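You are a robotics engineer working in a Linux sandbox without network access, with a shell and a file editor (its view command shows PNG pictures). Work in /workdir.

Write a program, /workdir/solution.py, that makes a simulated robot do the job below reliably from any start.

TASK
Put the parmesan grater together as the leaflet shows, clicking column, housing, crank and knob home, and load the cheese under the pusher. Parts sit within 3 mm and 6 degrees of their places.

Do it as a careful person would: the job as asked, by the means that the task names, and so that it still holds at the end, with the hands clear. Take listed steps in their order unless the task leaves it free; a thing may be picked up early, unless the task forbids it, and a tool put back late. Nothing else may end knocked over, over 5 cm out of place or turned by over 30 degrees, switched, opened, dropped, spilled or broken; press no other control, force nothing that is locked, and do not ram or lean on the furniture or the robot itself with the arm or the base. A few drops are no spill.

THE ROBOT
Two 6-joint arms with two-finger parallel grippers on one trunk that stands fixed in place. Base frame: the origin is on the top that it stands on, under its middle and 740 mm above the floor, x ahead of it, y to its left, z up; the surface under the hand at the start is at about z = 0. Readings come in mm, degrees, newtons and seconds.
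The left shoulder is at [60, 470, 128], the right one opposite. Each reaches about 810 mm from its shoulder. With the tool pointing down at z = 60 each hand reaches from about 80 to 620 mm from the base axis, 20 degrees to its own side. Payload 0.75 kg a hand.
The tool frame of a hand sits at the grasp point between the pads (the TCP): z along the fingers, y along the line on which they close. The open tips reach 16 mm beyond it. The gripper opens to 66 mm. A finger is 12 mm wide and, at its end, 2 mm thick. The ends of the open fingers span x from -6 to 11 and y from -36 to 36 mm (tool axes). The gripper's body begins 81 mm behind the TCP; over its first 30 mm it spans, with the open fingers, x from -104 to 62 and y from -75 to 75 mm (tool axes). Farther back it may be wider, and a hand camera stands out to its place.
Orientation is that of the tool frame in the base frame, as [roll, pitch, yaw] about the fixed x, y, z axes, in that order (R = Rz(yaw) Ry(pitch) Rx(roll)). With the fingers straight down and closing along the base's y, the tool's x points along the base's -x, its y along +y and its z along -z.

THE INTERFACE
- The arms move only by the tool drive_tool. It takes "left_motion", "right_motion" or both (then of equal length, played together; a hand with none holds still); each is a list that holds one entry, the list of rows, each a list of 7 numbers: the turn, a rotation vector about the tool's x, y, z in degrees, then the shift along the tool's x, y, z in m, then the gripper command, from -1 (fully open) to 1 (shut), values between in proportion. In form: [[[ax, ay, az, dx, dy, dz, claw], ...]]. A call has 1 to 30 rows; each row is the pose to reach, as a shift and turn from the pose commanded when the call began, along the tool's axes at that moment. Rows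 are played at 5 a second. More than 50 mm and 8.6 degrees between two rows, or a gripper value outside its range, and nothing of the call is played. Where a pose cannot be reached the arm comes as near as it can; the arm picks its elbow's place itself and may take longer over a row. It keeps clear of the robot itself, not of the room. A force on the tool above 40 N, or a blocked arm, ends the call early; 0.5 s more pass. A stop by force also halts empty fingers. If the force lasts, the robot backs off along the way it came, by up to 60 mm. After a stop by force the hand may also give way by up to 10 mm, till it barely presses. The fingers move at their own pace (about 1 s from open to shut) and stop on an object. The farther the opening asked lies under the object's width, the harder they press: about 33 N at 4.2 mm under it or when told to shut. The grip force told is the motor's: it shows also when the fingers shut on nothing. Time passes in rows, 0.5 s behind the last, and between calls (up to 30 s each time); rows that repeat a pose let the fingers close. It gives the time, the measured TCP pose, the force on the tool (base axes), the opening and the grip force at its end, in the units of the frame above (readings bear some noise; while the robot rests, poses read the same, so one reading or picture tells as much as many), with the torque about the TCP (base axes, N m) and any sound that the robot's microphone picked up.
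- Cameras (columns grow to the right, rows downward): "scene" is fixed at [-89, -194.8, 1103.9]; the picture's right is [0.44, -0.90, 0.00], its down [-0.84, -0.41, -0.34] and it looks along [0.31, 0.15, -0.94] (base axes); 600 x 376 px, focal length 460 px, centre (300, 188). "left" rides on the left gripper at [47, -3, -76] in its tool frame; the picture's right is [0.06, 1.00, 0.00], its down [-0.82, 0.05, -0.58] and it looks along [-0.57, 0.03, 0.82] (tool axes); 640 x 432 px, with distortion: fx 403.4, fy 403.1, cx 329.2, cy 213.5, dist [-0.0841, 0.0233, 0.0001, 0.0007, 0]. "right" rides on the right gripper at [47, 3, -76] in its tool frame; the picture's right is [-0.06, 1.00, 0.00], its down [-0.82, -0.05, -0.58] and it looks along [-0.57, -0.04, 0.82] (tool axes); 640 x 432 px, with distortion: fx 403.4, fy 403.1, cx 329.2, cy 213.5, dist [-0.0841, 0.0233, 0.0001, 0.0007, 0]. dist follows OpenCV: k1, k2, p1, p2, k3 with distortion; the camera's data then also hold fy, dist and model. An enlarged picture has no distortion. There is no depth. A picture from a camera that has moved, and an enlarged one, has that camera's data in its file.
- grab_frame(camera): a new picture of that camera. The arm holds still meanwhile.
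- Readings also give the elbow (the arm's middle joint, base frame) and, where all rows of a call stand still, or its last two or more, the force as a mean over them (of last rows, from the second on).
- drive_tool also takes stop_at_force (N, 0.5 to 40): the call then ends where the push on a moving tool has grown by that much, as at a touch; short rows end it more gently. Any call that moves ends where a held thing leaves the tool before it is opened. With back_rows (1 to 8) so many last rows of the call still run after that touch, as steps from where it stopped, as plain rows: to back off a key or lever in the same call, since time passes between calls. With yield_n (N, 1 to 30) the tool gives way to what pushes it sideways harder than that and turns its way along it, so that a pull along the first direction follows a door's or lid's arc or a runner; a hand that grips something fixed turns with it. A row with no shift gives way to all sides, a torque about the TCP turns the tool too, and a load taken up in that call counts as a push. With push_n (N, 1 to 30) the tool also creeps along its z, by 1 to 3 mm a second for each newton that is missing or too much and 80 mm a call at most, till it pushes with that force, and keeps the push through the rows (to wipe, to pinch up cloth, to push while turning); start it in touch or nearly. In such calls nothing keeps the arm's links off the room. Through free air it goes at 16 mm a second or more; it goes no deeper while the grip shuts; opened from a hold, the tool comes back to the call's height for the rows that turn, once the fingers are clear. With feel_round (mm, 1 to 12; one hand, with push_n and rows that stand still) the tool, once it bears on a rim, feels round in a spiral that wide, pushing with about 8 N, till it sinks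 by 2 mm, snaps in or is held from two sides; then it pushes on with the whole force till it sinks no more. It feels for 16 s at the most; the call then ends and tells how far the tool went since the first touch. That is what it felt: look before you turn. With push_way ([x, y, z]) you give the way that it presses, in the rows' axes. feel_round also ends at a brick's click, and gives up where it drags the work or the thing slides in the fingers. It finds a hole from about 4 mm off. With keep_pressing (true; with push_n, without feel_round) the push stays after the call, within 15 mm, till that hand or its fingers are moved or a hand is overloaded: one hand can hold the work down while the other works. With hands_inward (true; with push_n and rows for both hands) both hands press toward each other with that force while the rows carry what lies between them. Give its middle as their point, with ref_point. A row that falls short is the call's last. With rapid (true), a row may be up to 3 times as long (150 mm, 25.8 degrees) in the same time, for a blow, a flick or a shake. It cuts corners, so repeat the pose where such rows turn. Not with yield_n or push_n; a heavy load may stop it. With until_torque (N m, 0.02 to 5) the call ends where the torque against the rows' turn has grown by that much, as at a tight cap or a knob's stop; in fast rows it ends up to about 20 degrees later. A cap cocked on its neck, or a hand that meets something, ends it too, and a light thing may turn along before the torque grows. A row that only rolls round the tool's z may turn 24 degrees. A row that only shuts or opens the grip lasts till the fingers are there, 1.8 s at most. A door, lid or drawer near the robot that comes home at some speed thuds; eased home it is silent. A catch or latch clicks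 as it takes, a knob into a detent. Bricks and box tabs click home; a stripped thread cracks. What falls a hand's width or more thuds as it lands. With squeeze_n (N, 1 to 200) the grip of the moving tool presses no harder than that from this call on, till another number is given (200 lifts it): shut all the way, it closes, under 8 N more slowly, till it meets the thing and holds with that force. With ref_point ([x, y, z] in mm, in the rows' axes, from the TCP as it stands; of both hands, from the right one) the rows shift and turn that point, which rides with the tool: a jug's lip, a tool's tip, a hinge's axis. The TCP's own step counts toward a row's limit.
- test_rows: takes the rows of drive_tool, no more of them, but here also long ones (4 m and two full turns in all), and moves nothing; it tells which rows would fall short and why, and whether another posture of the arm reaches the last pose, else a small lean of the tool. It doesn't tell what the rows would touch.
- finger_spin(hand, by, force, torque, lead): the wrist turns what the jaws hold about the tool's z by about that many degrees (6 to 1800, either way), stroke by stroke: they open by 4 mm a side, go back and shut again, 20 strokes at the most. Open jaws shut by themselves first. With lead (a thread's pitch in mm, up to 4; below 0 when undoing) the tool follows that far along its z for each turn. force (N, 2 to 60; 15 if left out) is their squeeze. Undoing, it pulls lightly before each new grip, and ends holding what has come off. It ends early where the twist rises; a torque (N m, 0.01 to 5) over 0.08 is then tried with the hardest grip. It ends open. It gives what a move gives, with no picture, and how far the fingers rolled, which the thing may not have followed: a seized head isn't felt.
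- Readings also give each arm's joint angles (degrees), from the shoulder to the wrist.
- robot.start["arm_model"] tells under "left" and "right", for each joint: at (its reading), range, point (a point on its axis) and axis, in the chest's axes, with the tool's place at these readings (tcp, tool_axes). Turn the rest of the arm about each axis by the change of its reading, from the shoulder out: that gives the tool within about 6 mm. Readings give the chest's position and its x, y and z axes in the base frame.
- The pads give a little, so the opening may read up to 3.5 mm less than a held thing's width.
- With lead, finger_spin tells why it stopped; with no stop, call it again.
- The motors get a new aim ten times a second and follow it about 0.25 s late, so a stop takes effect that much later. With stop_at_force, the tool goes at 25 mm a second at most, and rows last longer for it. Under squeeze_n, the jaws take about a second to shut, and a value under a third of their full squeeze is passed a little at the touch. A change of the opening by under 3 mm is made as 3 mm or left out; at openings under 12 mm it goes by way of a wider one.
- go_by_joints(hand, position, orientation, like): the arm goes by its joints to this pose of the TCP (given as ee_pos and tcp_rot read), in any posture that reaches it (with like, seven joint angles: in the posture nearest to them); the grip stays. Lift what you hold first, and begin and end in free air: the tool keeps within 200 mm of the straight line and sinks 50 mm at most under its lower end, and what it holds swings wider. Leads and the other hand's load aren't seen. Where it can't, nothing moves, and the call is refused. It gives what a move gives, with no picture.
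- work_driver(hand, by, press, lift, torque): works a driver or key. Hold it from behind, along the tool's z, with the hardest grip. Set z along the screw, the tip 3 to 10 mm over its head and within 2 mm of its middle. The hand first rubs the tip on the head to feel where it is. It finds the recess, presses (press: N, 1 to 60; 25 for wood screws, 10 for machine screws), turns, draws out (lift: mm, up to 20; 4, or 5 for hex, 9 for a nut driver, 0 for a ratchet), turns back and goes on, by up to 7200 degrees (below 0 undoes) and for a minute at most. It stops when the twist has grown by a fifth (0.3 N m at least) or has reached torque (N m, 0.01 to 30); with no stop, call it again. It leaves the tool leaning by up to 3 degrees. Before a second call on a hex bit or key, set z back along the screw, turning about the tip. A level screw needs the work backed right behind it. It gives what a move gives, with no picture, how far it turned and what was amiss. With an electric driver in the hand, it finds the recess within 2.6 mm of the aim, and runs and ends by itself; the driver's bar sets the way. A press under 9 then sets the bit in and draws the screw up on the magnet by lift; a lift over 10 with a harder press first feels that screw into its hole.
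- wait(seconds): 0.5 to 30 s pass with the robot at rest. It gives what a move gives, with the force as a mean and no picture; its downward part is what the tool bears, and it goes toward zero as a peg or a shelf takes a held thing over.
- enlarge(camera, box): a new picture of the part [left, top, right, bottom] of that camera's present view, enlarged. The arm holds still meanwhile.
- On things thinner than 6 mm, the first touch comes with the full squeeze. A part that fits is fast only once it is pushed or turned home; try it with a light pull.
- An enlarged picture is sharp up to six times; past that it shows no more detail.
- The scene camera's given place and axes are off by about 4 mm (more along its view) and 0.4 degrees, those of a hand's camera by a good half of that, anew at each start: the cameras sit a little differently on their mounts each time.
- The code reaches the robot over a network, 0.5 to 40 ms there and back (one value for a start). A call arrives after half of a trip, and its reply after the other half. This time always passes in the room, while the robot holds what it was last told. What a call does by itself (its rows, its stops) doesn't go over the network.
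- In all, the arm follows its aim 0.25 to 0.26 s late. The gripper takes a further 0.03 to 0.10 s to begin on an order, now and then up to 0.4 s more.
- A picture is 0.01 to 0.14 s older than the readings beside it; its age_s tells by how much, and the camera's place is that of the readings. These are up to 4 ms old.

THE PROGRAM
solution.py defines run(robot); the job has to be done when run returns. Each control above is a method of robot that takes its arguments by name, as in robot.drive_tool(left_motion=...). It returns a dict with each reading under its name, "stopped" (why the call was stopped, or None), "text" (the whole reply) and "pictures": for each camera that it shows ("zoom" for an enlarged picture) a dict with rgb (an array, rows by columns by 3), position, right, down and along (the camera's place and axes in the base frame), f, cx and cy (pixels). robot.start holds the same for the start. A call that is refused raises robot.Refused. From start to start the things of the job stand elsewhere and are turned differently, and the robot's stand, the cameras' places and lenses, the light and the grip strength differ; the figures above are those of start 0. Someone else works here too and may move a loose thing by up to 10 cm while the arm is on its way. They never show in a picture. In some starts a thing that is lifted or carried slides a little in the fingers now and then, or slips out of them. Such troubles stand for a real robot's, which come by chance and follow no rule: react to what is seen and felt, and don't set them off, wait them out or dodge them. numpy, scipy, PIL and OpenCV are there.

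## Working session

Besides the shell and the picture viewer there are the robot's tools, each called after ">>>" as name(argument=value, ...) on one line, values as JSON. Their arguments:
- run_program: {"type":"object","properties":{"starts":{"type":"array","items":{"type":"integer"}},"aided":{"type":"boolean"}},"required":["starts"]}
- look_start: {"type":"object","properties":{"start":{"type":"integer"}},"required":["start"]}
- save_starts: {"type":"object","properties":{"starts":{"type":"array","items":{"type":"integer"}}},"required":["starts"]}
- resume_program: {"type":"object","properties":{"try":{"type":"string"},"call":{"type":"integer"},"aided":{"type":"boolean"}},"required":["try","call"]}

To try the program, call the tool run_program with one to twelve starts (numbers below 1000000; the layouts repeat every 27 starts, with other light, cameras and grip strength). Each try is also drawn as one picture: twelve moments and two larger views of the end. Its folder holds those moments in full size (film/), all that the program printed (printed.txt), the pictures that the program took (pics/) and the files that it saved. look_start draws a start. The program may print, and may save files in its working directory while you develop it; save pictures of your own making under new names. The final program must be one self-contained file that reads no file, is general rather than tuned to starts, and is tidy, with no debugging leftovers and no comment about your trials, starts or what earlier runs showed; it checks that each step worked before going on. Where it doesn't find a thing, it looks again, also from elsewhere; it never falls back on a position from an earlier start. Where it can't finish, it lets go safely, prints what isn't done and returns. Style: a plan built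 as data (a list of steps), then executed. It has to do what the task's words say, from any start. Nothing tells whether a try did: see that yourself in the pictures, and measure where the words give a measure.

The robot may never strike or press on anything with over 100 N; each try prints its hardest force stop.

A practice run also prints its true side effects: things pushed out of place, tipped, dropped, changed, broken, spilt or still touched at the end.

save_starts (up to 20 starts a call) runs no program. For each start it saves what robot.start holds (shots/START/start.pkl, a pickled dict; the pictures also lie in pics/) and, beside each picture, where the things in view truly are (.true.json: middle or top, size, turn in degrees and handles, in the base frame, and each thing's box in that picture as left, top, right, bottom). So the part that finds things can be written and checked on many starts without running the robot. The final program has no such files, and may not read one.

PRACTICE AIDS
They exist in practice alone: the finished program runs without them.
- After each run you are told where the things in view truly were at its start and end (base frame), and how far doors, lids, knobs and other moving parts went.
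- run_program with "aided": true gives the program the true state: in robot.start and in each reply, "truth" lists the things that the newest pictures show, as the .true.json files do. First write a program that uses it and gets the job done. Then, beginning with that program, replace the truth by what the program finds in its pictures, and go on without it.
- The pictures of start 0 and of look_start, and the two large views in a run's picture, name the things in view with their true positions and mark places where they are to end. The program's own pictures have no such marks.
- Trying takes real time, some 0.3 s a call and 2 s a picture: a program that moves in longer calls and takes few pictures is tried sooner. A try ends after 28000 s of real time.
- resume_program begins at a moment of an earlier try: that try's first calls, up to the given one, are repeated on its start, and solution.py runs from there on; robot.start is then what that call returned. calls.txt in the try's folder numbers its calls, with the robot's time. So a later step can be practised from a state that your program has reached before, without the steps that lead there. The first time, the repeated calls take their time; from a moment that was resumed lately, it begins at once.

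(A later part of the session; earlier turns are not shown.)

```bash
cd /workdir && cat dev/ch.py dev/lib.py dev/show.py dev/ed.py dev/trace.py dev/final.py; ls runs 2>/dev/null | tail -40
```

```text
from a import *
import re
for r in sorted(glob.glob('/workdir/runs/01[678]_*')):
    if not os.path.exists(r+'/log.pkl'): continue
    tr=open(r+'/trace.txt').read()
    if 'STEP pusher' not in tr: continue
    R=Run(r); ps=[int(p) for p in re.findall(r'track p(\d+) \w+ hopper',tr.split('inserted cheese')[1])][:6]; out=[]
    for p in ps:
        v,B=R.view(p),R.belief(p); d=B.camera(v)[:3,3]-apply(B.where('hopper'),25*Z)
        out.append('%d:%.2f'%(np.degrees(np.arcsin(unit(d)[2])),funnel_cover(B,v)))
    print(r[-2:],*out)
R=Run('018_start38')
for ps in ([131,139],[139,141],[138,139]):
    B=R.belief(ps[-1]); V=[R.view(p) for p in ps]
    for v in V:
        for x in v.stances.values():
            if x.play not in B.mean: B.add(x.play,np.zeros(6),JOINT_PLAY)
        B=tracked_in(B,v,'hopper')[1]
    hint=B.where('base')@PLACES['cheese']@shift(0,0,40)
    sc,b=found_in(B,V,'cheese',around(hint[:3,3],60),hint); print(sc,apply(b.where('cheese'),15.5*Z)-apply(b.where('hopper'),16*Z),b.where('cheese')[2,:3])
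    if ps[0]==131:
        w=worker(R); w.belief=b.copy(); w.belief.drop('pusher'); w.stances={h:Stance(PARKED,66,x.play) for h,x in V[-1].stances.items()}
        h,p,o=w.choose(PLAN[7]); print(h.cost,h.hand,p and p.cost,o, h.hand and (inverse(b.where('cheese'))@h.tool@ON_PADS)[:3,3])
import os; os.environ['OMP_NUM_THREADS']=os.environ['OPENBLAS_NUM_THREADS']='1'
import sys,glob,time,pickle,json
sys.path.insert(0,'/workdir/dev')
for f in sorted(glob.glob('/workdir/src/*.py')): exec(compile(open(f).read(),f,'exec'))
cv2.setNumThreads(1)
from loglib import load,rgb
from mont import mont
from plot import panel
np.set_printoptions(precision=2,suppress=True,linewidth=170,legacy='1.25')
TRUE={'grater base':'base','grater column':'column','grater housing':'housing','grating drum':'drum','grater hopper':'hopper','cheese pusher':'pusher','parmesan chunk':'cheese','grater crank':'crank','grater knob':'knob','cheese bowl':'bowl','wide parts board':'wide board','small parts board':'small board','leaflet':'leaflet'}
def draw(B,v,scale=1,names=None,text=''):
    im=cv2.resize(np.clip(v.image[:,:,::-1],0,255).astype(np.uint8),None,fx=scale,fy=scale,interpolation=cv2.INTER_CUBIC)
    for n in (B.holder if names is None else names):
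        s=B.sight(v,n,400)
        for x,y in (v.pixels(apply(s.relative,s.points))+0.5)*scale-0.5: cv2.circle(im,(int(x*16),int(y*16)),10,(0,255,0),-1,cv2.LINE_AA,4)
    cv2.putText(im,text,(3,16),0,0.55,(0,255,255),1)
    return im
def survey(run):
    run=glob.glob(f'/workdir/runs/{run}')[0]
    st=pickle.load(open(run+'/start.pkl','rb')) if os.path.exists(run+'/start.pkl') else pickle.load(open('/workdir/shots/%s/start.pkl'%run.split('start')[-1],'rb'))
    L=load(run)
    M={h:inverse(tool_pose(h,np.delete(st['arm_model'][h]['at'],2)))@camera_pose(st['pictures'][h]) for h in SIDE}
    G={h:white_balance(st['pictures'][h]) for h in SIDE}
    B=Belief(M); B.add('none',np.zeros(6),JOINT_PLAY); V=[]; truth={}
    for l in L:
        for t in l['r'].get('truth',[]):
            if t['name'] in TRUE: truth[TRUE[t['name']]]=t
        if 'pic' in l and l['kw']['camera']!='scene':
            h=l['kw']['camera']; q=min(postures(h,camera_pose(l['pic'])@inverse(M[h]),-5),key=lambda q:abs(q-l['q'][h]).sum())
            if l['name']=='grab_frame': key=('play',l['n'])
            v=View(rgb(l['pic']),h,{h:Stance(q,66,key),OTHER[h]:Stance(l['q'][OTHER[h]],66,'none')},G[h],M[h]); v.l=l; V.append(v)
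    return B,V,truth
def mkbelief(s):
    B=Belief({}); B.mean,B.holder,B.covariance=dict(s[0]),dict(s[1]),s[2].copy(); return B
class Run:
    def __init__(s,run):
        s.dir=run if os.path.isdir(run) else sorted(glob.glob(f'/workdir/runs/{run}'))[-1]
        s.log=pickle.load(open(s.dir+'/log.pkl','rb')); s.cell=pickle.load(open(s.dir+'/cell.pkl','rb'))
        s.P=[l for l in s.log if l['pics']]
        F=sorted(glob.glob(s.dir+'/pics/*.png'),key=lambda f:int(os.path.basename(f).split('_')[0])); s.F=F[len(F)-len(s.P):]
        s.truth={}
        for l in s.log:
            for t in l['r'].get('truth',[]): s.truth.setdefault(TRUE.get(t['name']),t)
    def view(s,i):
        l=s.P[i]; (c,p),=l['pics'].items(); assert s.F[i].endswith(c+'.png'); h=l['kw']['camera']
        return View(dict(p,rgb=cv2.imread(s.F[i])[:,:,::-1]),h,{k:Stance(*x) for k,x in l['stances'].items()},s.cell['gains'][h],s.cell['mounts'][h])
    def belief(s,i,when='after'): return mkbelief(s.P[i][when])
    def draw(s,i,scale=1,names=None,when='after'): return draw(s.belief(i,when),s.view(i),scale,names,'%s p%d'%(s.dir.split('/')[-1],i))
from lib import *
# show.py cols scale run:pics,... (suffix r = raw, b = belief before)
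ims=[]
for a in sys.argv[3:]:
    r,ps=a.split(':'); R=Run(r if '_' in r else '*_start'+r)
    for p in ps.split(','): ims.append(R.draw(int(p.rstrip('rb')),float(sys.argv[2]),[] if p[-1]=='r' else None,'before' if p[-1]=='b' else 'after'))
mont('/workdir/pics/m.png',ims,int(sys.argv[1]))
def ed(f,*pairs):
    import glob
    f=glob.glob(f'/workdir/src/{f}_*.py')[0] if len(f)==1 else f
    s=open(f).read()
    for a,b in zip(pairs[::2],pairs[1::2]):
        if isinstance(a,tuple):
            assert s.count(a[0])==1,(f,a[0],s.count(a[0])); i=s.index(a[0]); j=s.index(a[1],i+len(a[0])) if a[1] else len(s); s=s[:i]+b+s[j:]
        else:
            assert s.count(a)==1,(f,a,s.count(a)); s=s.replace(a,b)
    open(f,'w').write(s)

# ---- development trace (not part of the solution)
import pickle as _pk, time as _tm, sys as _sy, traceback as _tb
np.set_printoptions(precision=2,suppress=True,linewidth=200,legacy='1.25')
_T={'cell':None,'n':0,'pics':0,'log':[],'truth':{},'f':None}
_TRUE={'grater base':'base','grater column':'column','grater housing':'housing','grating drum':'drum','grater hopper':'hopper','cheese pusher':'pusher','parmesan chunk':'cheese','grater crank':'crank','grater knob':'knob','cheese bowl':'bowl','wide parts board':'wide board','small parts board':'small board','leaflet':'leaflet'}
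def LOG(*a):
    if _T['f'] is None: _T['f']=open('trace.txt','w')
    c=_T['cell']; print('%d p%d %.0fs'%(_T['n'],_T['pics']-1,c.reading['time'] if c else 0),*[round(float(x),2) if isinstance(x,(float,np.floating)) else x for x in a],file=_T['f'],flush=True)
def _snapb(b): return (dict(b.mean),dict(b.holder),b.covariance.copy())
def _stack(): return '>'.join(f.name for f in _tb.extract_stack()[:-1] if f.filename.endswith('solution.py') and f.name[0] not in '_<' and f.name!='run')
class _Robot:
    def __init__(s,r):
        s.r=r; s.start=r.start; s.Refused=r.Refused
        if r.start['time']>1: s.start={**r.start,**{k:v for k,v in _pk.load(open('/workdir/runs/%s/start.pkl'%open('/workdir/dev/resume.txt').read().split()[0],'rb')).items() if k in('pictures','arm_model')}}
        _pk.dump(s.start,open('start.pkl','wb'))
    def __getattr__(s,name):
        def _call(**kw):
            _sg.setitimer(_sg.ITIMER_VIRTUAL,240)
            e=dict(name=name,kw=kw,stack=_stack(),cpu=_tm.process_time())
            try: r=getattr(s.r,name)(**kw)
            except s.Refused as x: LOG('REFUSED',name,x); raise
            _T['n']+=1; e.update(n=_T['n'],r={k:v for k,v in r.items() if k!='pictures'},pics={c:{k:v for k,v in p.items() if k!='rgb'} for c,p in r['pictures'].items()})
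            _T['pics']+=len(r['pictures']); _T['log'].append(e)
            for t in r.get('truth',[]): _T['truth'][_TRUE.get(t['name'])]=t
            extra=[l for l in r['text'].split('\n') if not l.startswith(('time','left','right','chest'))]
            if extra and 'time' in r: LOG('TEXT',' | '.join(extra)[:300])
            return r
        return _call
def _wrap(cls,name,after):
    f=getattr(cls,name)
    def _w(s,*a,**k):
        _T['cell']=s; r=f(s,*a,**k); after(s,r,*a,**k); return r
    setattr(cls,name,_w)
def _err(s,n):
    t=_T['truth']
    if n in t and 'base' in t and n in s.belief.holder and 'base' in s.belief.holder: return s.middle(n)-t[n]['centre']-(n!='base')*(s.middle('base')-t['base']['centre'])
    return ''
def _a_snap(s,v,*a,**k):
    v.entry=_T['log'][-1]; v.no=_T['pics']-1; v.entry.update(stances={h:tuple(x) for h,x in v.stances.items()},before=_snapb(s.belief)); v.entry['after']=v.entry['before']
def _a_track(s,r,v,n):
    v.entry['after']=_snapb(s.belief)
    if r is not None and n not in LANDMARKS[1:]: LOG('track p%d'%v.no,v.hand,n,r,np.array([*s.belief.support(v,n),s.belief.tint(v,n)]),_err(s,n))
def _a_find(s,r,n,views,*a,**k):
    b=_snapb(s.belief)
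    for v in views: v.entry['after']=b
    LOG('find',n,r,[v.no for v in views],*((s.middle(n).round(),'up',s.where(n)[2,:3],_err(s,n)) if n in s.belief.holder else ()))
_wrap(Eyes,'snap',_a_snap); _wrap(Eyes,'track',_a_track); _wrap(Eyes,'find',_a_find)
_wrap(Arms,'settle',lambda s,r,h,g,tip,*a,**k:LOG('settle',h,s.miss(h,g,tip),'lag',(s.lag[h]-LAG).mean(0)))
def GRIP(s,v,n,pads,res):
    v.entry['after']=_snapb(s.belief); d=inverse(ON_PADS)@s.belief.mean[n]@pads
    LOG('track p%d'%v.no,v.hand,n,True,'HELD',np.array([r[0] for r in res]),'slip',d[:3,3],turn_vector(d),_err(s,n))
def SAVE(w,step):
    if _T.get('skip') not in (None,step.part): return True
    _T['skip']=None; LOG('STEP',step.part)
    _pk.dump(dict({k:v for k,v in w.__dict__.items() if k not in ('robot','reading','belief','lenses','views','serial','stances','openings')},b=_snapb(w.belief),st={h:tuple(x) for h,x in w.stances.items()},t=w.reading['time']),open('state_%s.pkl'%step.part,'wb'))
def RESUME(w):
    if w.reading['time']<1: return False
    run,part=open('/workdir/dev/resume.txt').read().split(); s=_pk.load(open(f'/workdir/runs/{run}/state_{part}.pkl','rb'))
    w.belief.mean,w.belief.holder,w.belief.covariance=s.pop('b'); w.stances={h:Stance(*x) for h,x in s.pop('st').items()}; w.__dict__.update(s); w.serial=itertools.count(100000); _T['skip']=part; return True
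import signal as _sg
_LIMIT=5400
def _die(*a): _sg.signal(_sg.SIGALRM,_sg.SIG_DFL); _sg.alarm(60); raise KeyboardInterrupt('watchdog')
_run=run
def run(robot):
    _sg.signal(_sg.SIGALRM,_die); _sg.signal(_sg.SIGVTALRM,_die); _sg.alarm(_LIMIT); _sg.setitimer(_sg.ITIMER_VIRTUAL,240)
    try: _run(_Robot(robot))
    finally:
        c=_T['cell']; LOG('cpu',_tm.process_time())
        _pk.dump(_T['log'],open('log.pkl','wb')); _pk.dump(dict(gains=c.gains,mounts=c.mounts,clutter=c.clutter,belief=_snapb(c.belief),stances={h:tuple(x) for h,x in c.stances.items()}),open('cell.pkl','wb'))
from lib import *
for r in sorted(sum((glob.glob('/workdir/runs/'+g) for g in sys.argv[1:]),[])):
    if not os.path.exists(r+'/log.pkl'): continue
    L=pickle.load(open(r+'/log.pkl','rb')); T={}; bowl=[]
    for e in L:
        for t in e['r'].get('truth',[]):
            T[TRUE.get(t['name'])]=t
    b=T['base']; base=shift(b['centre'][0],b['centre'][1],0)@spin(b['yaw']*Z); out=[]
    for n in PLACES:
        if n in T and n!='base':
            d=apply(inverse(base),np.array(T[n]['centre']))-apply(PLACES[n],SHAPES[n].middle)
            if norm(d)<20: out.append('%s %.1f %.1f %.1f /%.0f'%(n[:3],*d,T[n]['tilt']))
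    print(r[-2:],' | '.join(out))
print(T['bowl'])
011_start7
012_start2
012_start8
013_start10
013_start12
013_start8
014_start0
015_start12
015_start2
015_start8
016_start1
016_start13
016_start14
016_start18
016_start23
016_start3
016_start5
016_start7
017_start28
017_start31
017_start37
017_start40
017_start42
017_start43
017_start47
017_start48
017_start49
017_start50
017_start53
017_start73
018_start31
018_start33
018_start36
018_start37
018_start38
018_start43
018_start44
018_start47
018_start51
018_start52
```

```bash
cd /workdir && cat src/c_parts.py src/f_search.py
```

```text
# ----------------------------------------------------------------------------------------------
# The things. Each part goes into its place along its own -z, its origin first.
# ----------------------------------------------------------------------------------------------
AXIS_HEIGHT, CRANK_ARM = 48.0, 62.0
RING_X, SOCKET_X, PLATE_TOP = -44.2, 42.4, 18.0
BARREL = shift(0, 0, AXIS_HEIGHT) @ spin(90 * Y)
SHAPES = {
    "base": Shape(
        slab(115, 60, 31, 1, PLATE_TOP, 3, steps=4),
        loft(circles((36.5, 18), (36.5, 23), (34, 23), (34, 18)), shift(RING_X, 0, 0), tube=True),
        loft([oblong(21, 25, 18), oblong(21, 25, 38.2), oblong(17, 21, 38.2), oblong(17, 21, 18)],
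             shift(SOCKET_X, 0, 0), tube=True)),
    "bowl": Shape(loft(circles((31, 0), (32.5, 8), (44, 26), (48, 46), (47.5, 47), (45.5, 47),
                               (41.3, 27), (27, 4.7), sides=48), soft=(1, 2, 3, 4, 6))),
    "column": Shape(loft([oblong(15, 19, 0), oblong(15, 19, 66), oblong(11, 14, 66),
                          oblong(11, 14, 80), oblong(9, 12, 82)])),
    "housing": Shape(
        loft([oblong(12.5, 15.5, 17), oblong(12.5, 15.5, 0), oblong(16, 19, 0), oblong(16, 19, 27)],
             soft=(3,)),
        loft(circles((29, -34), (29, 34), (8.5, 34), (8.5, 30), (26, 30), (26, -34)), BARREL,
             soft=(4,), tube=True),
        loft(squares((20.5, 67), (20.5, 118), (17.5, 118), (17.5, 67)), soft=(0, 3), tube=True)),
    "drum": Shape(loft(circles((5.8, 0), (7.8, 2.5), (7.8, 20), (22.4, 20), (24, 22), (24, 82.4),
                               (26.7, 82.4), (26.7, 104), (21.3, 104), (21.3, 44)), soft=(9,))),
    "crank": Shape(
        loft(circles((8.7, 15), (8.7, 0), (13, 0), (13, 18), (11.8, 20), sides=32)),
        loft(circles((9, 0), (9, 8.8), (5, 8.8), (5, 25), (3.5, 27), sides=24),
             shift(CRANK_ARM, 0, 0)),
        block(9, 58, -7.5, 7.5, 0, 8.3), spacing=1.0),
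    "knob": Shape(loft(circles((6.5, 18), (6.5, 0), (11.5, 0), (11.3, 18), (12.2, 23.6), (11.5, 30),
                               (8, 33), sides=32), soft=(3, 4, 5)), spacing=1.0),
    "hopper": Shape(loft(squares((24.5, 0), (24.5, 16), (21.3, 16), (30, 32), (26.5, 32),
                                 (17.6, 16), (17.6, 12), (22, 12), (22, 0)), tube=True)),
    "cheese": Shape(loft(squares((15.25, 0.25), (15.25, 30.75))), spacing=1.0),
    "pusher": Shape(loft(squares((16.5, 0), (16.5, 53))), slab(21, 21, 4.5, 52.3, 66, 3.8, steps=4)),
    "wide board": Shape(slab(110, 135, 14, 0, 12, 1.5), block(-50, -32, 63, 89, 12, 24), spacing=3.0),
    "small board": Shape(slab(100, 135, 14, 0, 12, 1.5), spacing=3.0),
    "leaflet": Shape(loft([oblong(210, 161, -1), oblong(210, 161, 1)],
                          shift(0, -3, 132.5) @ spin(55 * X)), spacing=3.0),
}
COLOURS = {"base": "red", "bowl": "pale", "column": "red", "housing": "pale", "drum": "steel",
           "crank": "glossy black", "knob": "red", "hopper": "red", "cheese": "dull yellow",
           "pusher": "pale", "wide board": "wood", "small board": "wood", "leaflet": "pale"}
LANDMARKS = ("base", "wide board", "small board", "leaflet")

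# Where the leaflet puts each part, in the base's frame.
HOUSING = shift(SOCKET_X, 0, 84)
PLACES = {
    "base": np.eye(4), "bowl": shift(RING_X, 0, PLATE_TOP), "column": shift(SOCKET_X, 0, PLATE_TOP),
    "housing": HOUSING, "drum": HOUSING @ BARREL @ shift(0, 0, 48) @ spin(180 * Y),
    "crank": HOUSING @ BARREL @ shift(0, 0, 35), "knob": HOUSING @ BARREL @ shift(CRANK_ARM, 0, 44),
    "hopper": HOUSING @ shift(0, 0, 106), "cheese": HOUSING @ shift(0, 0, 71.5),
    "pusher": HOUSING @ shift(0, 0, 102.5)}

# The turns that leave a part as it is.
ROUND = 24
FOLDS = {"base": 1, "bowl": ROUND, "column": 2, "housing": 1, "drum": ROUND, "crank": 1,
         "knob": ROUND, "hopper": 4, "cheese": 4, "pusher": 4}
TWINS = {name: [spin(360 * k / folds * Z) for k in range(folds)] for name, folds in FOLDS.items()}
TWINS["cheese"] = [shift(0, 0, 15.5) @ pose(matrix) @ shift(0, 0, -15.5)
                   for matrix in Rotation.create_group("O").as_matrix()]


def twin_nearest(name, where, reference):
    """Of the poses that are the same for this part, the one turned most like the reference."""
    if FOLDS[name] == ROUND:
        return frame(where[:3, 2], reference[:3, 1], where[:3, 3])
    return min((where @ twin for twin in TWINS[name]), key=lambda t: gap(t, reference)[1])


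# Where a part can be pinched: the point between the pads, the line they close on, the width.
PINCHES = {
    "bowl": [((45.0, 0, 37), side * unit([1, 0, -0.2]), 3) for side in (1, -1)],
    "column": [((0, 0, z), line, width) for z in (55, 42) for line, width in ((X, 30), (Y, 38))],
    "housing": [((0, 0, z), side * line, width) for side in (1, -1) for z, line, width in
                ((101, X, 41), (101, Y, 41), (48, Y, 58), (9, X, 32), (9, Y, 38))],
    "drum": [((0, 0, 95), Y, 53), ((0, 0, 60), Y, 48), ((0, 0, 36), Y, 48)],
    "crank": [((0, 0, z), side * about_z(a) @ Y, 26) for side in (1, -1)
              for a, z in ((-40, 14.5), (0, 14.5), (40, 14.5), (90, 18.5))]
    + [((30, 0, 8), side * Y, 15) for side in (1, -1)],
    "knob": [((0, 0, 24), Y, 24), ((0, 0, 12), Y, 23)],
    "hopper": [((0, 0, 29), Y, 60), ((0, 0, 8), Y, 49)]
    + [((25.5, 0, 27.5), side * unit([1, 0, -0.55]), 3) for side in (1, -1)],
    "cheese": [((0, 0, 28.5), Y, 31), ((0, 0, 33), Y, 31)],
    "pusher": [((0, 0, 58), Y, 42), ((0, 0, 20), Y, 33)],
}
# A part's own directions that may point up when it is put down.
RESTS = {"bowl": [Z], "column": [Z, X, Y], "housing": [Z, X, -X, Y, -Y], "drum": [X],
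         "crank": [Z, Y, -Y, unit([0, 1, -0.5]), unit([0, -1, -0.5]), unit([0, 1, 1]), unit([0, -1, 1])],
         "knob": [Z, X], "hopper": [Z, unit([1, 0, 0.17])], "cheese": [Z], "pusher": [Z, X]}

# The middle of the pads, in the tool frame.
PAD = np.array([2.0, 0.0, 7.0])
# A finger, section by section in the tool frame: z, x from, x to, and y from, y to beyond the pad.
FINGER = np.array([(-73, -22, 22, 5, 28), (-46, -27, 27, 5, 28), (-30, -20, 20, 4, 22),
                   (16, -3, 8, 0, 2)], float)
# The gripper's rail, motor, bracket, camera and wrist: x from, x to, y from, y to, z from, z to.
GRIPPER_BODY = np.array([(-19, 21, -75, 75, -97, -73), (-39, 10, -22, 22, -131, -97),
                         (-117, -39, -24, 24, -137, -95), (21, 64, -16, 16, -110, -68),
                         (-40, 40, -40, 40, -200, -131)], float)


@lru_cache(maxsize=None)
def gripper_shape(opening):
    """The gripper, a little oversize, to tell what it hides."""
    fingers = [loft([oblong((x1 - x0) / 2 + 1, (y1 - y0) / 2 + 1, z + np.sign(z))
                     + [(x0 + x1) / 2, side * (opening + y0 + y1) / 2, 0]
                     for z, x0, x1, y0, y1 in FINGER]) for side in (1, -1)]
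    return Shape(*fingers, *(block(*box) for box in GRIPPER_BODY), spacing=10.0)


# ----------------------------------------------------------------------------------------------
# Finding a thing in pictures, wherever and however it lies
# ----------------------------------------------------------------------------------------------
TABLE = np.array([[20.0, -640.0], [700.0, 640.0]])
# Where a thing's colour is sure to show, if not at its middle: point, colour, slack in mm.
MARKS = {"drum": ((0, 0, 93), "green", 22), "crank": ((0, 0, 10), "black", 0),
         "hopper": ((0, 0, 16), "red", 22), "housing": ((0, 0, 59), "pale", 10),
         "leaflet": ((0, -75, 30), "pale", 20), "wide board": ((0, 0, 6), "wood", 50),
         "small board": ((0, 0, 6), "wood", 50), "cheese": ((0, 0, 15.5), "yellow", 8)}
# Its own directions that point up in the ways that a thing can rest.
UPS = np.array([Z, Z, Z, Z, X, -X, Y, -Y, -Z])


def upright(up):
    """A rotation that turns this direction of a thing upward."""
    return frame(up, Y if abs(up[1]) < 0.9 else X)[:3, :3].T


def guesses(belief, views, name, region, count):
    """Random resting poses that put the thing where the views show its colour."""
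    shape = SHAPES[name]
    mark, colour, slack = MARKS.get(name, (shape.middle, COLOURS[name], 0))
    yaws = Rotation.from_euler("z", RANDOM.uniform(0, 360, (1800, 1)), degrees=True).as_matrix()
    if name in LANDMARKS:
        turns, step, heights = yaws, 10.0, [mark[2]]
    else:
        turns = yaws @ np.array([upright(up) for up in UPS])[np.arange(1800) % len(UPS)]
        turns = np.vstack([turns, Rotation.random(1200, RANDOM).as_matrix()])
        step = min(7.0, shape.radius / 5)
        heights = np.arange(8, min(shape.radius + 28, 90), step)
    grid = np.stack(np.meshgrid(*(np.arange(a, b, step) for a, b in region.T), heights), -1)
    grid = np.float32(grid.reshape(-1, 3))
    votes, voters = np.zeros(len(grid)), np.zeros(len(grid))
    for view in views:
        camera = belief.camera(view)
        scale = view.f / max(camera[2, 3], 150)
        paint = cv2.blur(view.colour(colour) * view.free, (int(6 * scale) + 1,) * 2)
        around = cv2.blur(view.colour(colour), (int(3 * shape.radius * scale),) * 2)
        paint = cv2.dilate(paint, np.ones((int(2 * slack * scale) + 1,) * 2, np.uint8))
        cells = view.cells(*apply(inverse(camera), grid).T)
        free = view.free.ravel()[cells]
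        votes += free * ramp(paint.ravel()[cells], 20.0, 60.0) * ramp(around.ravel()[cells], 120.0, 60.0)
        voters += free
    odds = (votes / (voters + 0.25)) ** 8
    if odds.max() < 0.003:
        return np.zeros((0, 4, 4), np.float32)
    spots = grid[RANDOM.choice(len(grid), 4 * count, p=odds / odds.sum())]
    choice = RANDOM.integers(len(turns), size=len(spots))
    lowest = spots[:, 2] + (turns[:, 2] @ (shape.corners - mark).T).min(1)[choice]
    keep = np.flatnonzero((lowest > -4) & (lowest < 24))[:count]
    poses = np.tile(np.eye(4, dtype=np.float32), (len(keep), 1, 1))
    poses[:, :3, :3] = turns[choice[keep]]
    poses[:, :3, 3] = spots[keep] - poses[:, :3, :3] @ mark
    poses[:, :2, 3] += RANDOM.uniform(-step / 2, step / 2, (len(keep), 2))
    return poses


def likeness(eyes, name, poses, tolerance, stride=1):
    """How well a thing at each pose matches the views' edges and colours (tolerance in mm)."""
    shape = SHAPES[name]
    total, count = np.zeros(len(poses)), np.full(len(poses), 40.0 / stride)
    middles = poses[:, :3, :3] @ np.float32(shape.middle) + poses[:, :3, 3]
    templates = shape.templates[..., ::stride]
    for view, camera in eyes:
        seen = apply(inverse(camera), middles)
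        half = np.array(view.free.shape[::-1]) / 2
        outside = (np.abs(view.pixels(seen) - half) - half).max(1) * seen[:, 2] / view.f
        i = np.flatnonzero((seen[:, 2] > 40) & (outside < 0.6 * shape.radius))
        if len(i):
            toward = np.einsum("nj,njk->nk", np.float32(camera[:3, 3]) - middles[i], poses[i, :3, :3])
            nearest = (toward @ Shape.DIRECTIONS.T).argmax(1)
            points, across, inner, outer = np.moveaxis(templates[nearest], 1, 0)
            relative = np.float32(inverse(camera)) @ poses[i]
            free, paint = view.free.ravel(), view.colour(COLOURS[name]).ravel()
            on, inner, outer = (view.spots(relative, group) for group in
                                (points, inner[..., ::2], outer[..., ::2]))
            match = view.edge_match(relative, on, across, tolerance * view.f / np.median(seen[i, 2]))
            total[i] += ((match * free[on]).sum(1) - 0.012 * ((100 - paint[inner]) * free[inner]).sum(1)
                         - 0.004 * (paint[outer] * free[outer]).sum(1))
            count[i] += free[on].sum(1)
    sunk = -(poses[:, 2, :3] @ shape.corners.T).min(1) - poses[:, 2, 3]
    return total / count - 0.2 * ramp(sunk, 4, 16) * (name not in LANDMARKS)


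def distinct(poses, scores, middle, apart, most):
    """Indices of the best poses that differ from each other in place or by 25 degrees."""
    order = np.argsort(-scores)[:40 * most]
    places, turns = poses[order, :3, :3] @ middle + poses[order, :3, 3], poses[order, :3, :3]
    left, chosen = np.ones(len(order), bool), []
    while left.any() and len(chosen) < most:
        i = left.argmax()
        chosen.append(order[i])
        left &= ((np.linalg.norm(places - places[i], axis=1) > apart)
                 | (turns.reshape(-1, 9) @ turns[i].ravel() < 2.81))
    return chosen


def candidates(belief, views, name, region, hint):
    """The few poses of a thing that match the views best, climbed to from random guesses."""
    shape, eyes = SHAPES[name], [(view, belief.camera(view)) for view in views]
    poses = guesses(belief, views, name, region, 6000 if name in LANDMARKS else 30000)
    if hint is not None:
        steps = RANDOM.normal(size=(3000, 6)) * spread(12, 25) * RANDOM.uniform(size=(3000, 1))
        poses = np.vstack([poses, np.float32(hint) @ small_moves(steps, shape.middle)])
    if not len(poses):
        return []
    coarse = float(np.clip(shape.radius / 9, 3.5, 12))
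    freedom = spread([1, 1, 0.2], [0.2, 0.2, 1]) if name in LANDMARKS else np.ones(6)
    flips = small_moves(np.array([spread(0, way) for way in (
        0 * Z, 90 * Z, 180 * Z, -90 * Z, 180 * X, 180 * Y)]), shape.middle)
    scores = np.concatenate([likeness(eyes, name, batch, coarse, stride=2)
                             for batch in np.array_split(poses, 1 + len(poses) // 3000)])
    for tolerance, most in zip(np.geomspace(coarse, 1.5, 6), (200, 80, 30, 4, 12, 6)):
        poses = poses[distinct(poses, scores, shape.middle, 2 * coarse, most)]
        if most == 4:
            poses = (poses[:, None] @ flips[:4 if name in LANDMARKS else 6]).reshape(-1, 4, 4)
        for size in (1.0, 0.6, 0.35):
            steps = RANDOM.normal(size=(len(poses), 14 if most > 50 else 40, 6))
            steps *= size * tolerance * spread(0.8, 75 / shape.radius) * freedom
            steps[:, 0] = 0
            tries = np.repeat(poses, steps.shape[1], 0) @ small_moves(steps.reshape(-1, 6), shape.middle)
            scores = likeness(eyes, name, tries, tolerance).reshape(len(poses), -1)
            poses = tries[scores.argmax(1) + steps.shape[1] * np.arange(len(poses))]
            scores = scores.max(1)
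    return [pose(Rotation.from_matrix(poses[i, :3, :3]).as_matrix(), poses[i, :3, 3])
            for i in np.argsort(-scores) if scores[i] > 0.7 * scores.max()]


def evidence(belief, views, name):
    """How far the views together bear out a thing's edges and colour (0 to 1)."""
    total, weight = 0.0, 0.3
    for view in views:
        support, share = belief.support(view, name)
        if share:
            total += share * support * ramp(belief.tint(view, name), 0.1, 0.6)
            weight += share
    return total / weight


def levelled(where):
    return frame(Z, where[:3, 1], [*where[:2, 3], 0])


def between_its_ends(belief, views, where):
    """The leaflet's pose, slid along its lower edge to where it covers the table."""
    runs, scores = np.arange(-330, 331, 3), 0
    points = apply(where, [(run, -95.3 + 0.574 * up, 0.82 * up) for up in (10, 20, 30) for run in runs])
    for view in views:
        camera = belief.camera(view)
        cells = view.cells(*apply(inverse(camera), points).T)
        free = view.free.ravel()[cells] & ~belief.hidden(camera[:3, 3], points, view.stances, "leaflet")
        scores += free * (0.5 * view.colour("pale").ravel()[cells] - 20
                          - view.colour("table").ravel()[cells])
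    cover = np.convolve(np.tanh(scores / 100).reshape(3, -1).sum(0), np.ones(141), "valid")
    return where @ shift(runs[70 + cover.argmax()], 0, 0)


def followed(belief, views, name, where, deviation):
    """The belief with a thing put at a pose and then tracked through the views."""
    belief = belief.copy()
    belief.put(name, where, deviation)
    for view in sorted(views, key=lambda view: -belief.sight(view, name).share):
        belief = tracked_in(belief, view, name)[1]
    return belief


def found_in(belief, views, name, region, hint=None):
    """The evidence for a thing's best pose in the views, and the belief that has it there."""
    belief = belief.copy()
    belief.drop(name)
    trials = [] if hint is None else [followed(belief, views, name, hint, spread(4, 4))]
    for where in candidates(belief, views, name, region, hint):
        if name in LANDMARKS:
            trial = followed(belief, views, name, levelled(where), spread([20, 20, 0.1], [0.03, 0.03, 5]))
            if name == "leaflet":
                where, trial = between_its_ends(trial, views, trial.where(name)), belief.copy()
                trial.put(name, where, spread([5, 5, 0.5], [0.5, 0.03, 2]))
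                trial.fit([(view, name) for view in views], widths=(6, 4, 2, 1))
        else:
            trial = belief.copy()
            trial.put(name, where, spread(15, 10))
            trial.fit([(view, name) for view in views])
        trials.append(trial)
    return max(((evidence(trial, views, name), trial) for trial in trials
                if apply(trial.where(name), SHAPES[name].corners)[:, 2].min() > -6),
               key=lambda item: item[0], default=(0.0, belief))


def tracked_in(belief, view, name, least=0.45):
    """Whether a view shows a thing about where it is believed (None: out of sight), and the
    belief that has learnt from it."""
    sight = belief.sight(view, name, 200)
    if sight.share < (0.15 if name in LANDMARKS else 0.08) or len(sight.points) < 10:
        return None, belief
    trial = belief.copy()
    trial.fit([(view, name)], trial.seek(view, name))
    if trial.support(view, name)[0] * ramp(trial.tint(view, name), 0.1, 0.6) < least:
        return False, belief
    return True, trial


def peg_vote(belief, view):
    """How much of the wide board's peg a view shows where it is believed to be."""
    sight = belief.sight(view, "wide board", 2000)
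    peg, poses = sight.points[:, 2] > 13, sight.relative[None]
    cells = view.spots(poses, sight.points[peg].T)
    foreign = np.max([view.colour(name) for name in ("pale", "red", "black")], 0)
    on_wood = cv2.dilate(foreign, np.ones((7, 7))).ravel()[cells] < 90
    return float(np.sum(view.edge_match(poses, cells, sight.across[peg].T, 2) * on_wood))


def yellow_at(belief, view, points):
    """How much a view shows of the cheese's colour (0 to 1) at those points that are in sight."""
    camera = belief.camera(view)
    cells = view.cells(*apply(inverse(camera), points).T)
    hidden = belief.hidden(camera[:3, 3], points, view.stances, "cheese")
    return view.colour("shaded yellow").ravel()[cells[view.free.ravel()[cells] > hidden]] / 100


def cheese_vote(belief, view):
    """Above 0 where a view shows cheese down the chute, below 0 where it shows none."""
    top = [(x, y, 31) for x in range(-12, 13, 3) for y in range(-12, 13, 3)]
    yellow = yellow_at(belief, view, apply(belief.where("base") @ PLACES["cheese"], top))
    return np.sum(2 * yellow - 1) / len(top)


def funnel_cover(belief, view):
    """The share of the hopper's inside that a view shows covered by cheese."""
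    points = SHAPES["hopper"].skin(2.5)
    inside = points[(points[:, 2] > 18) & (np.abs(points[:, :2]).max(1) < 9.5 + 0.56 * points[:, 2])]
    yellow = yellow_at(belief, view, apply(belief.where("hopper"), inside))
    return yellow.sum() / (len(yellow) + 20)


def mouth_vote(belief, view):
    """Above 0 where a view shows the housing's ends as believed, below 0 if they are swapped.

    The closed end has contrast round its small hole, the open end has it within its rim."""
    camera, barrel = belief.camera(view), belief.where("housing", view.stances) @ BARREL
    eye = apply(inverse(barrel), camera[:3, 3])
    end = np.sign(eye[2])
    points = apply(barrel, np.vstack(circles(*((r, 34 * end) for r in (6.3, 10.7, 23.2, 27.6)))))
    cells = view.cells(*apply(inverse(camera), points).T).reshape(4, -1)
    hidden = belief.hidden(camera[:3, 3], points, view.stances, "housing").reshape(4, -1)
    clear = np.all(view.free.ravel()[cells] & ~hidden, 0)
    if end * unit(eye - 34 * end * Z)[2] < 0.4 or clear.mean() < 0.5:
        return 0.0
    light = np.log(cv2.blur(view.image, (2, 2)).reshape(-1, 3)[cells[:, clear]].mean(2) + 5)
    hole, rim = np.median(np.abs(light[0::2] - light[1::2]), 1)
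    return end * (hole - rim) / (hole + rim + 0.03)
```

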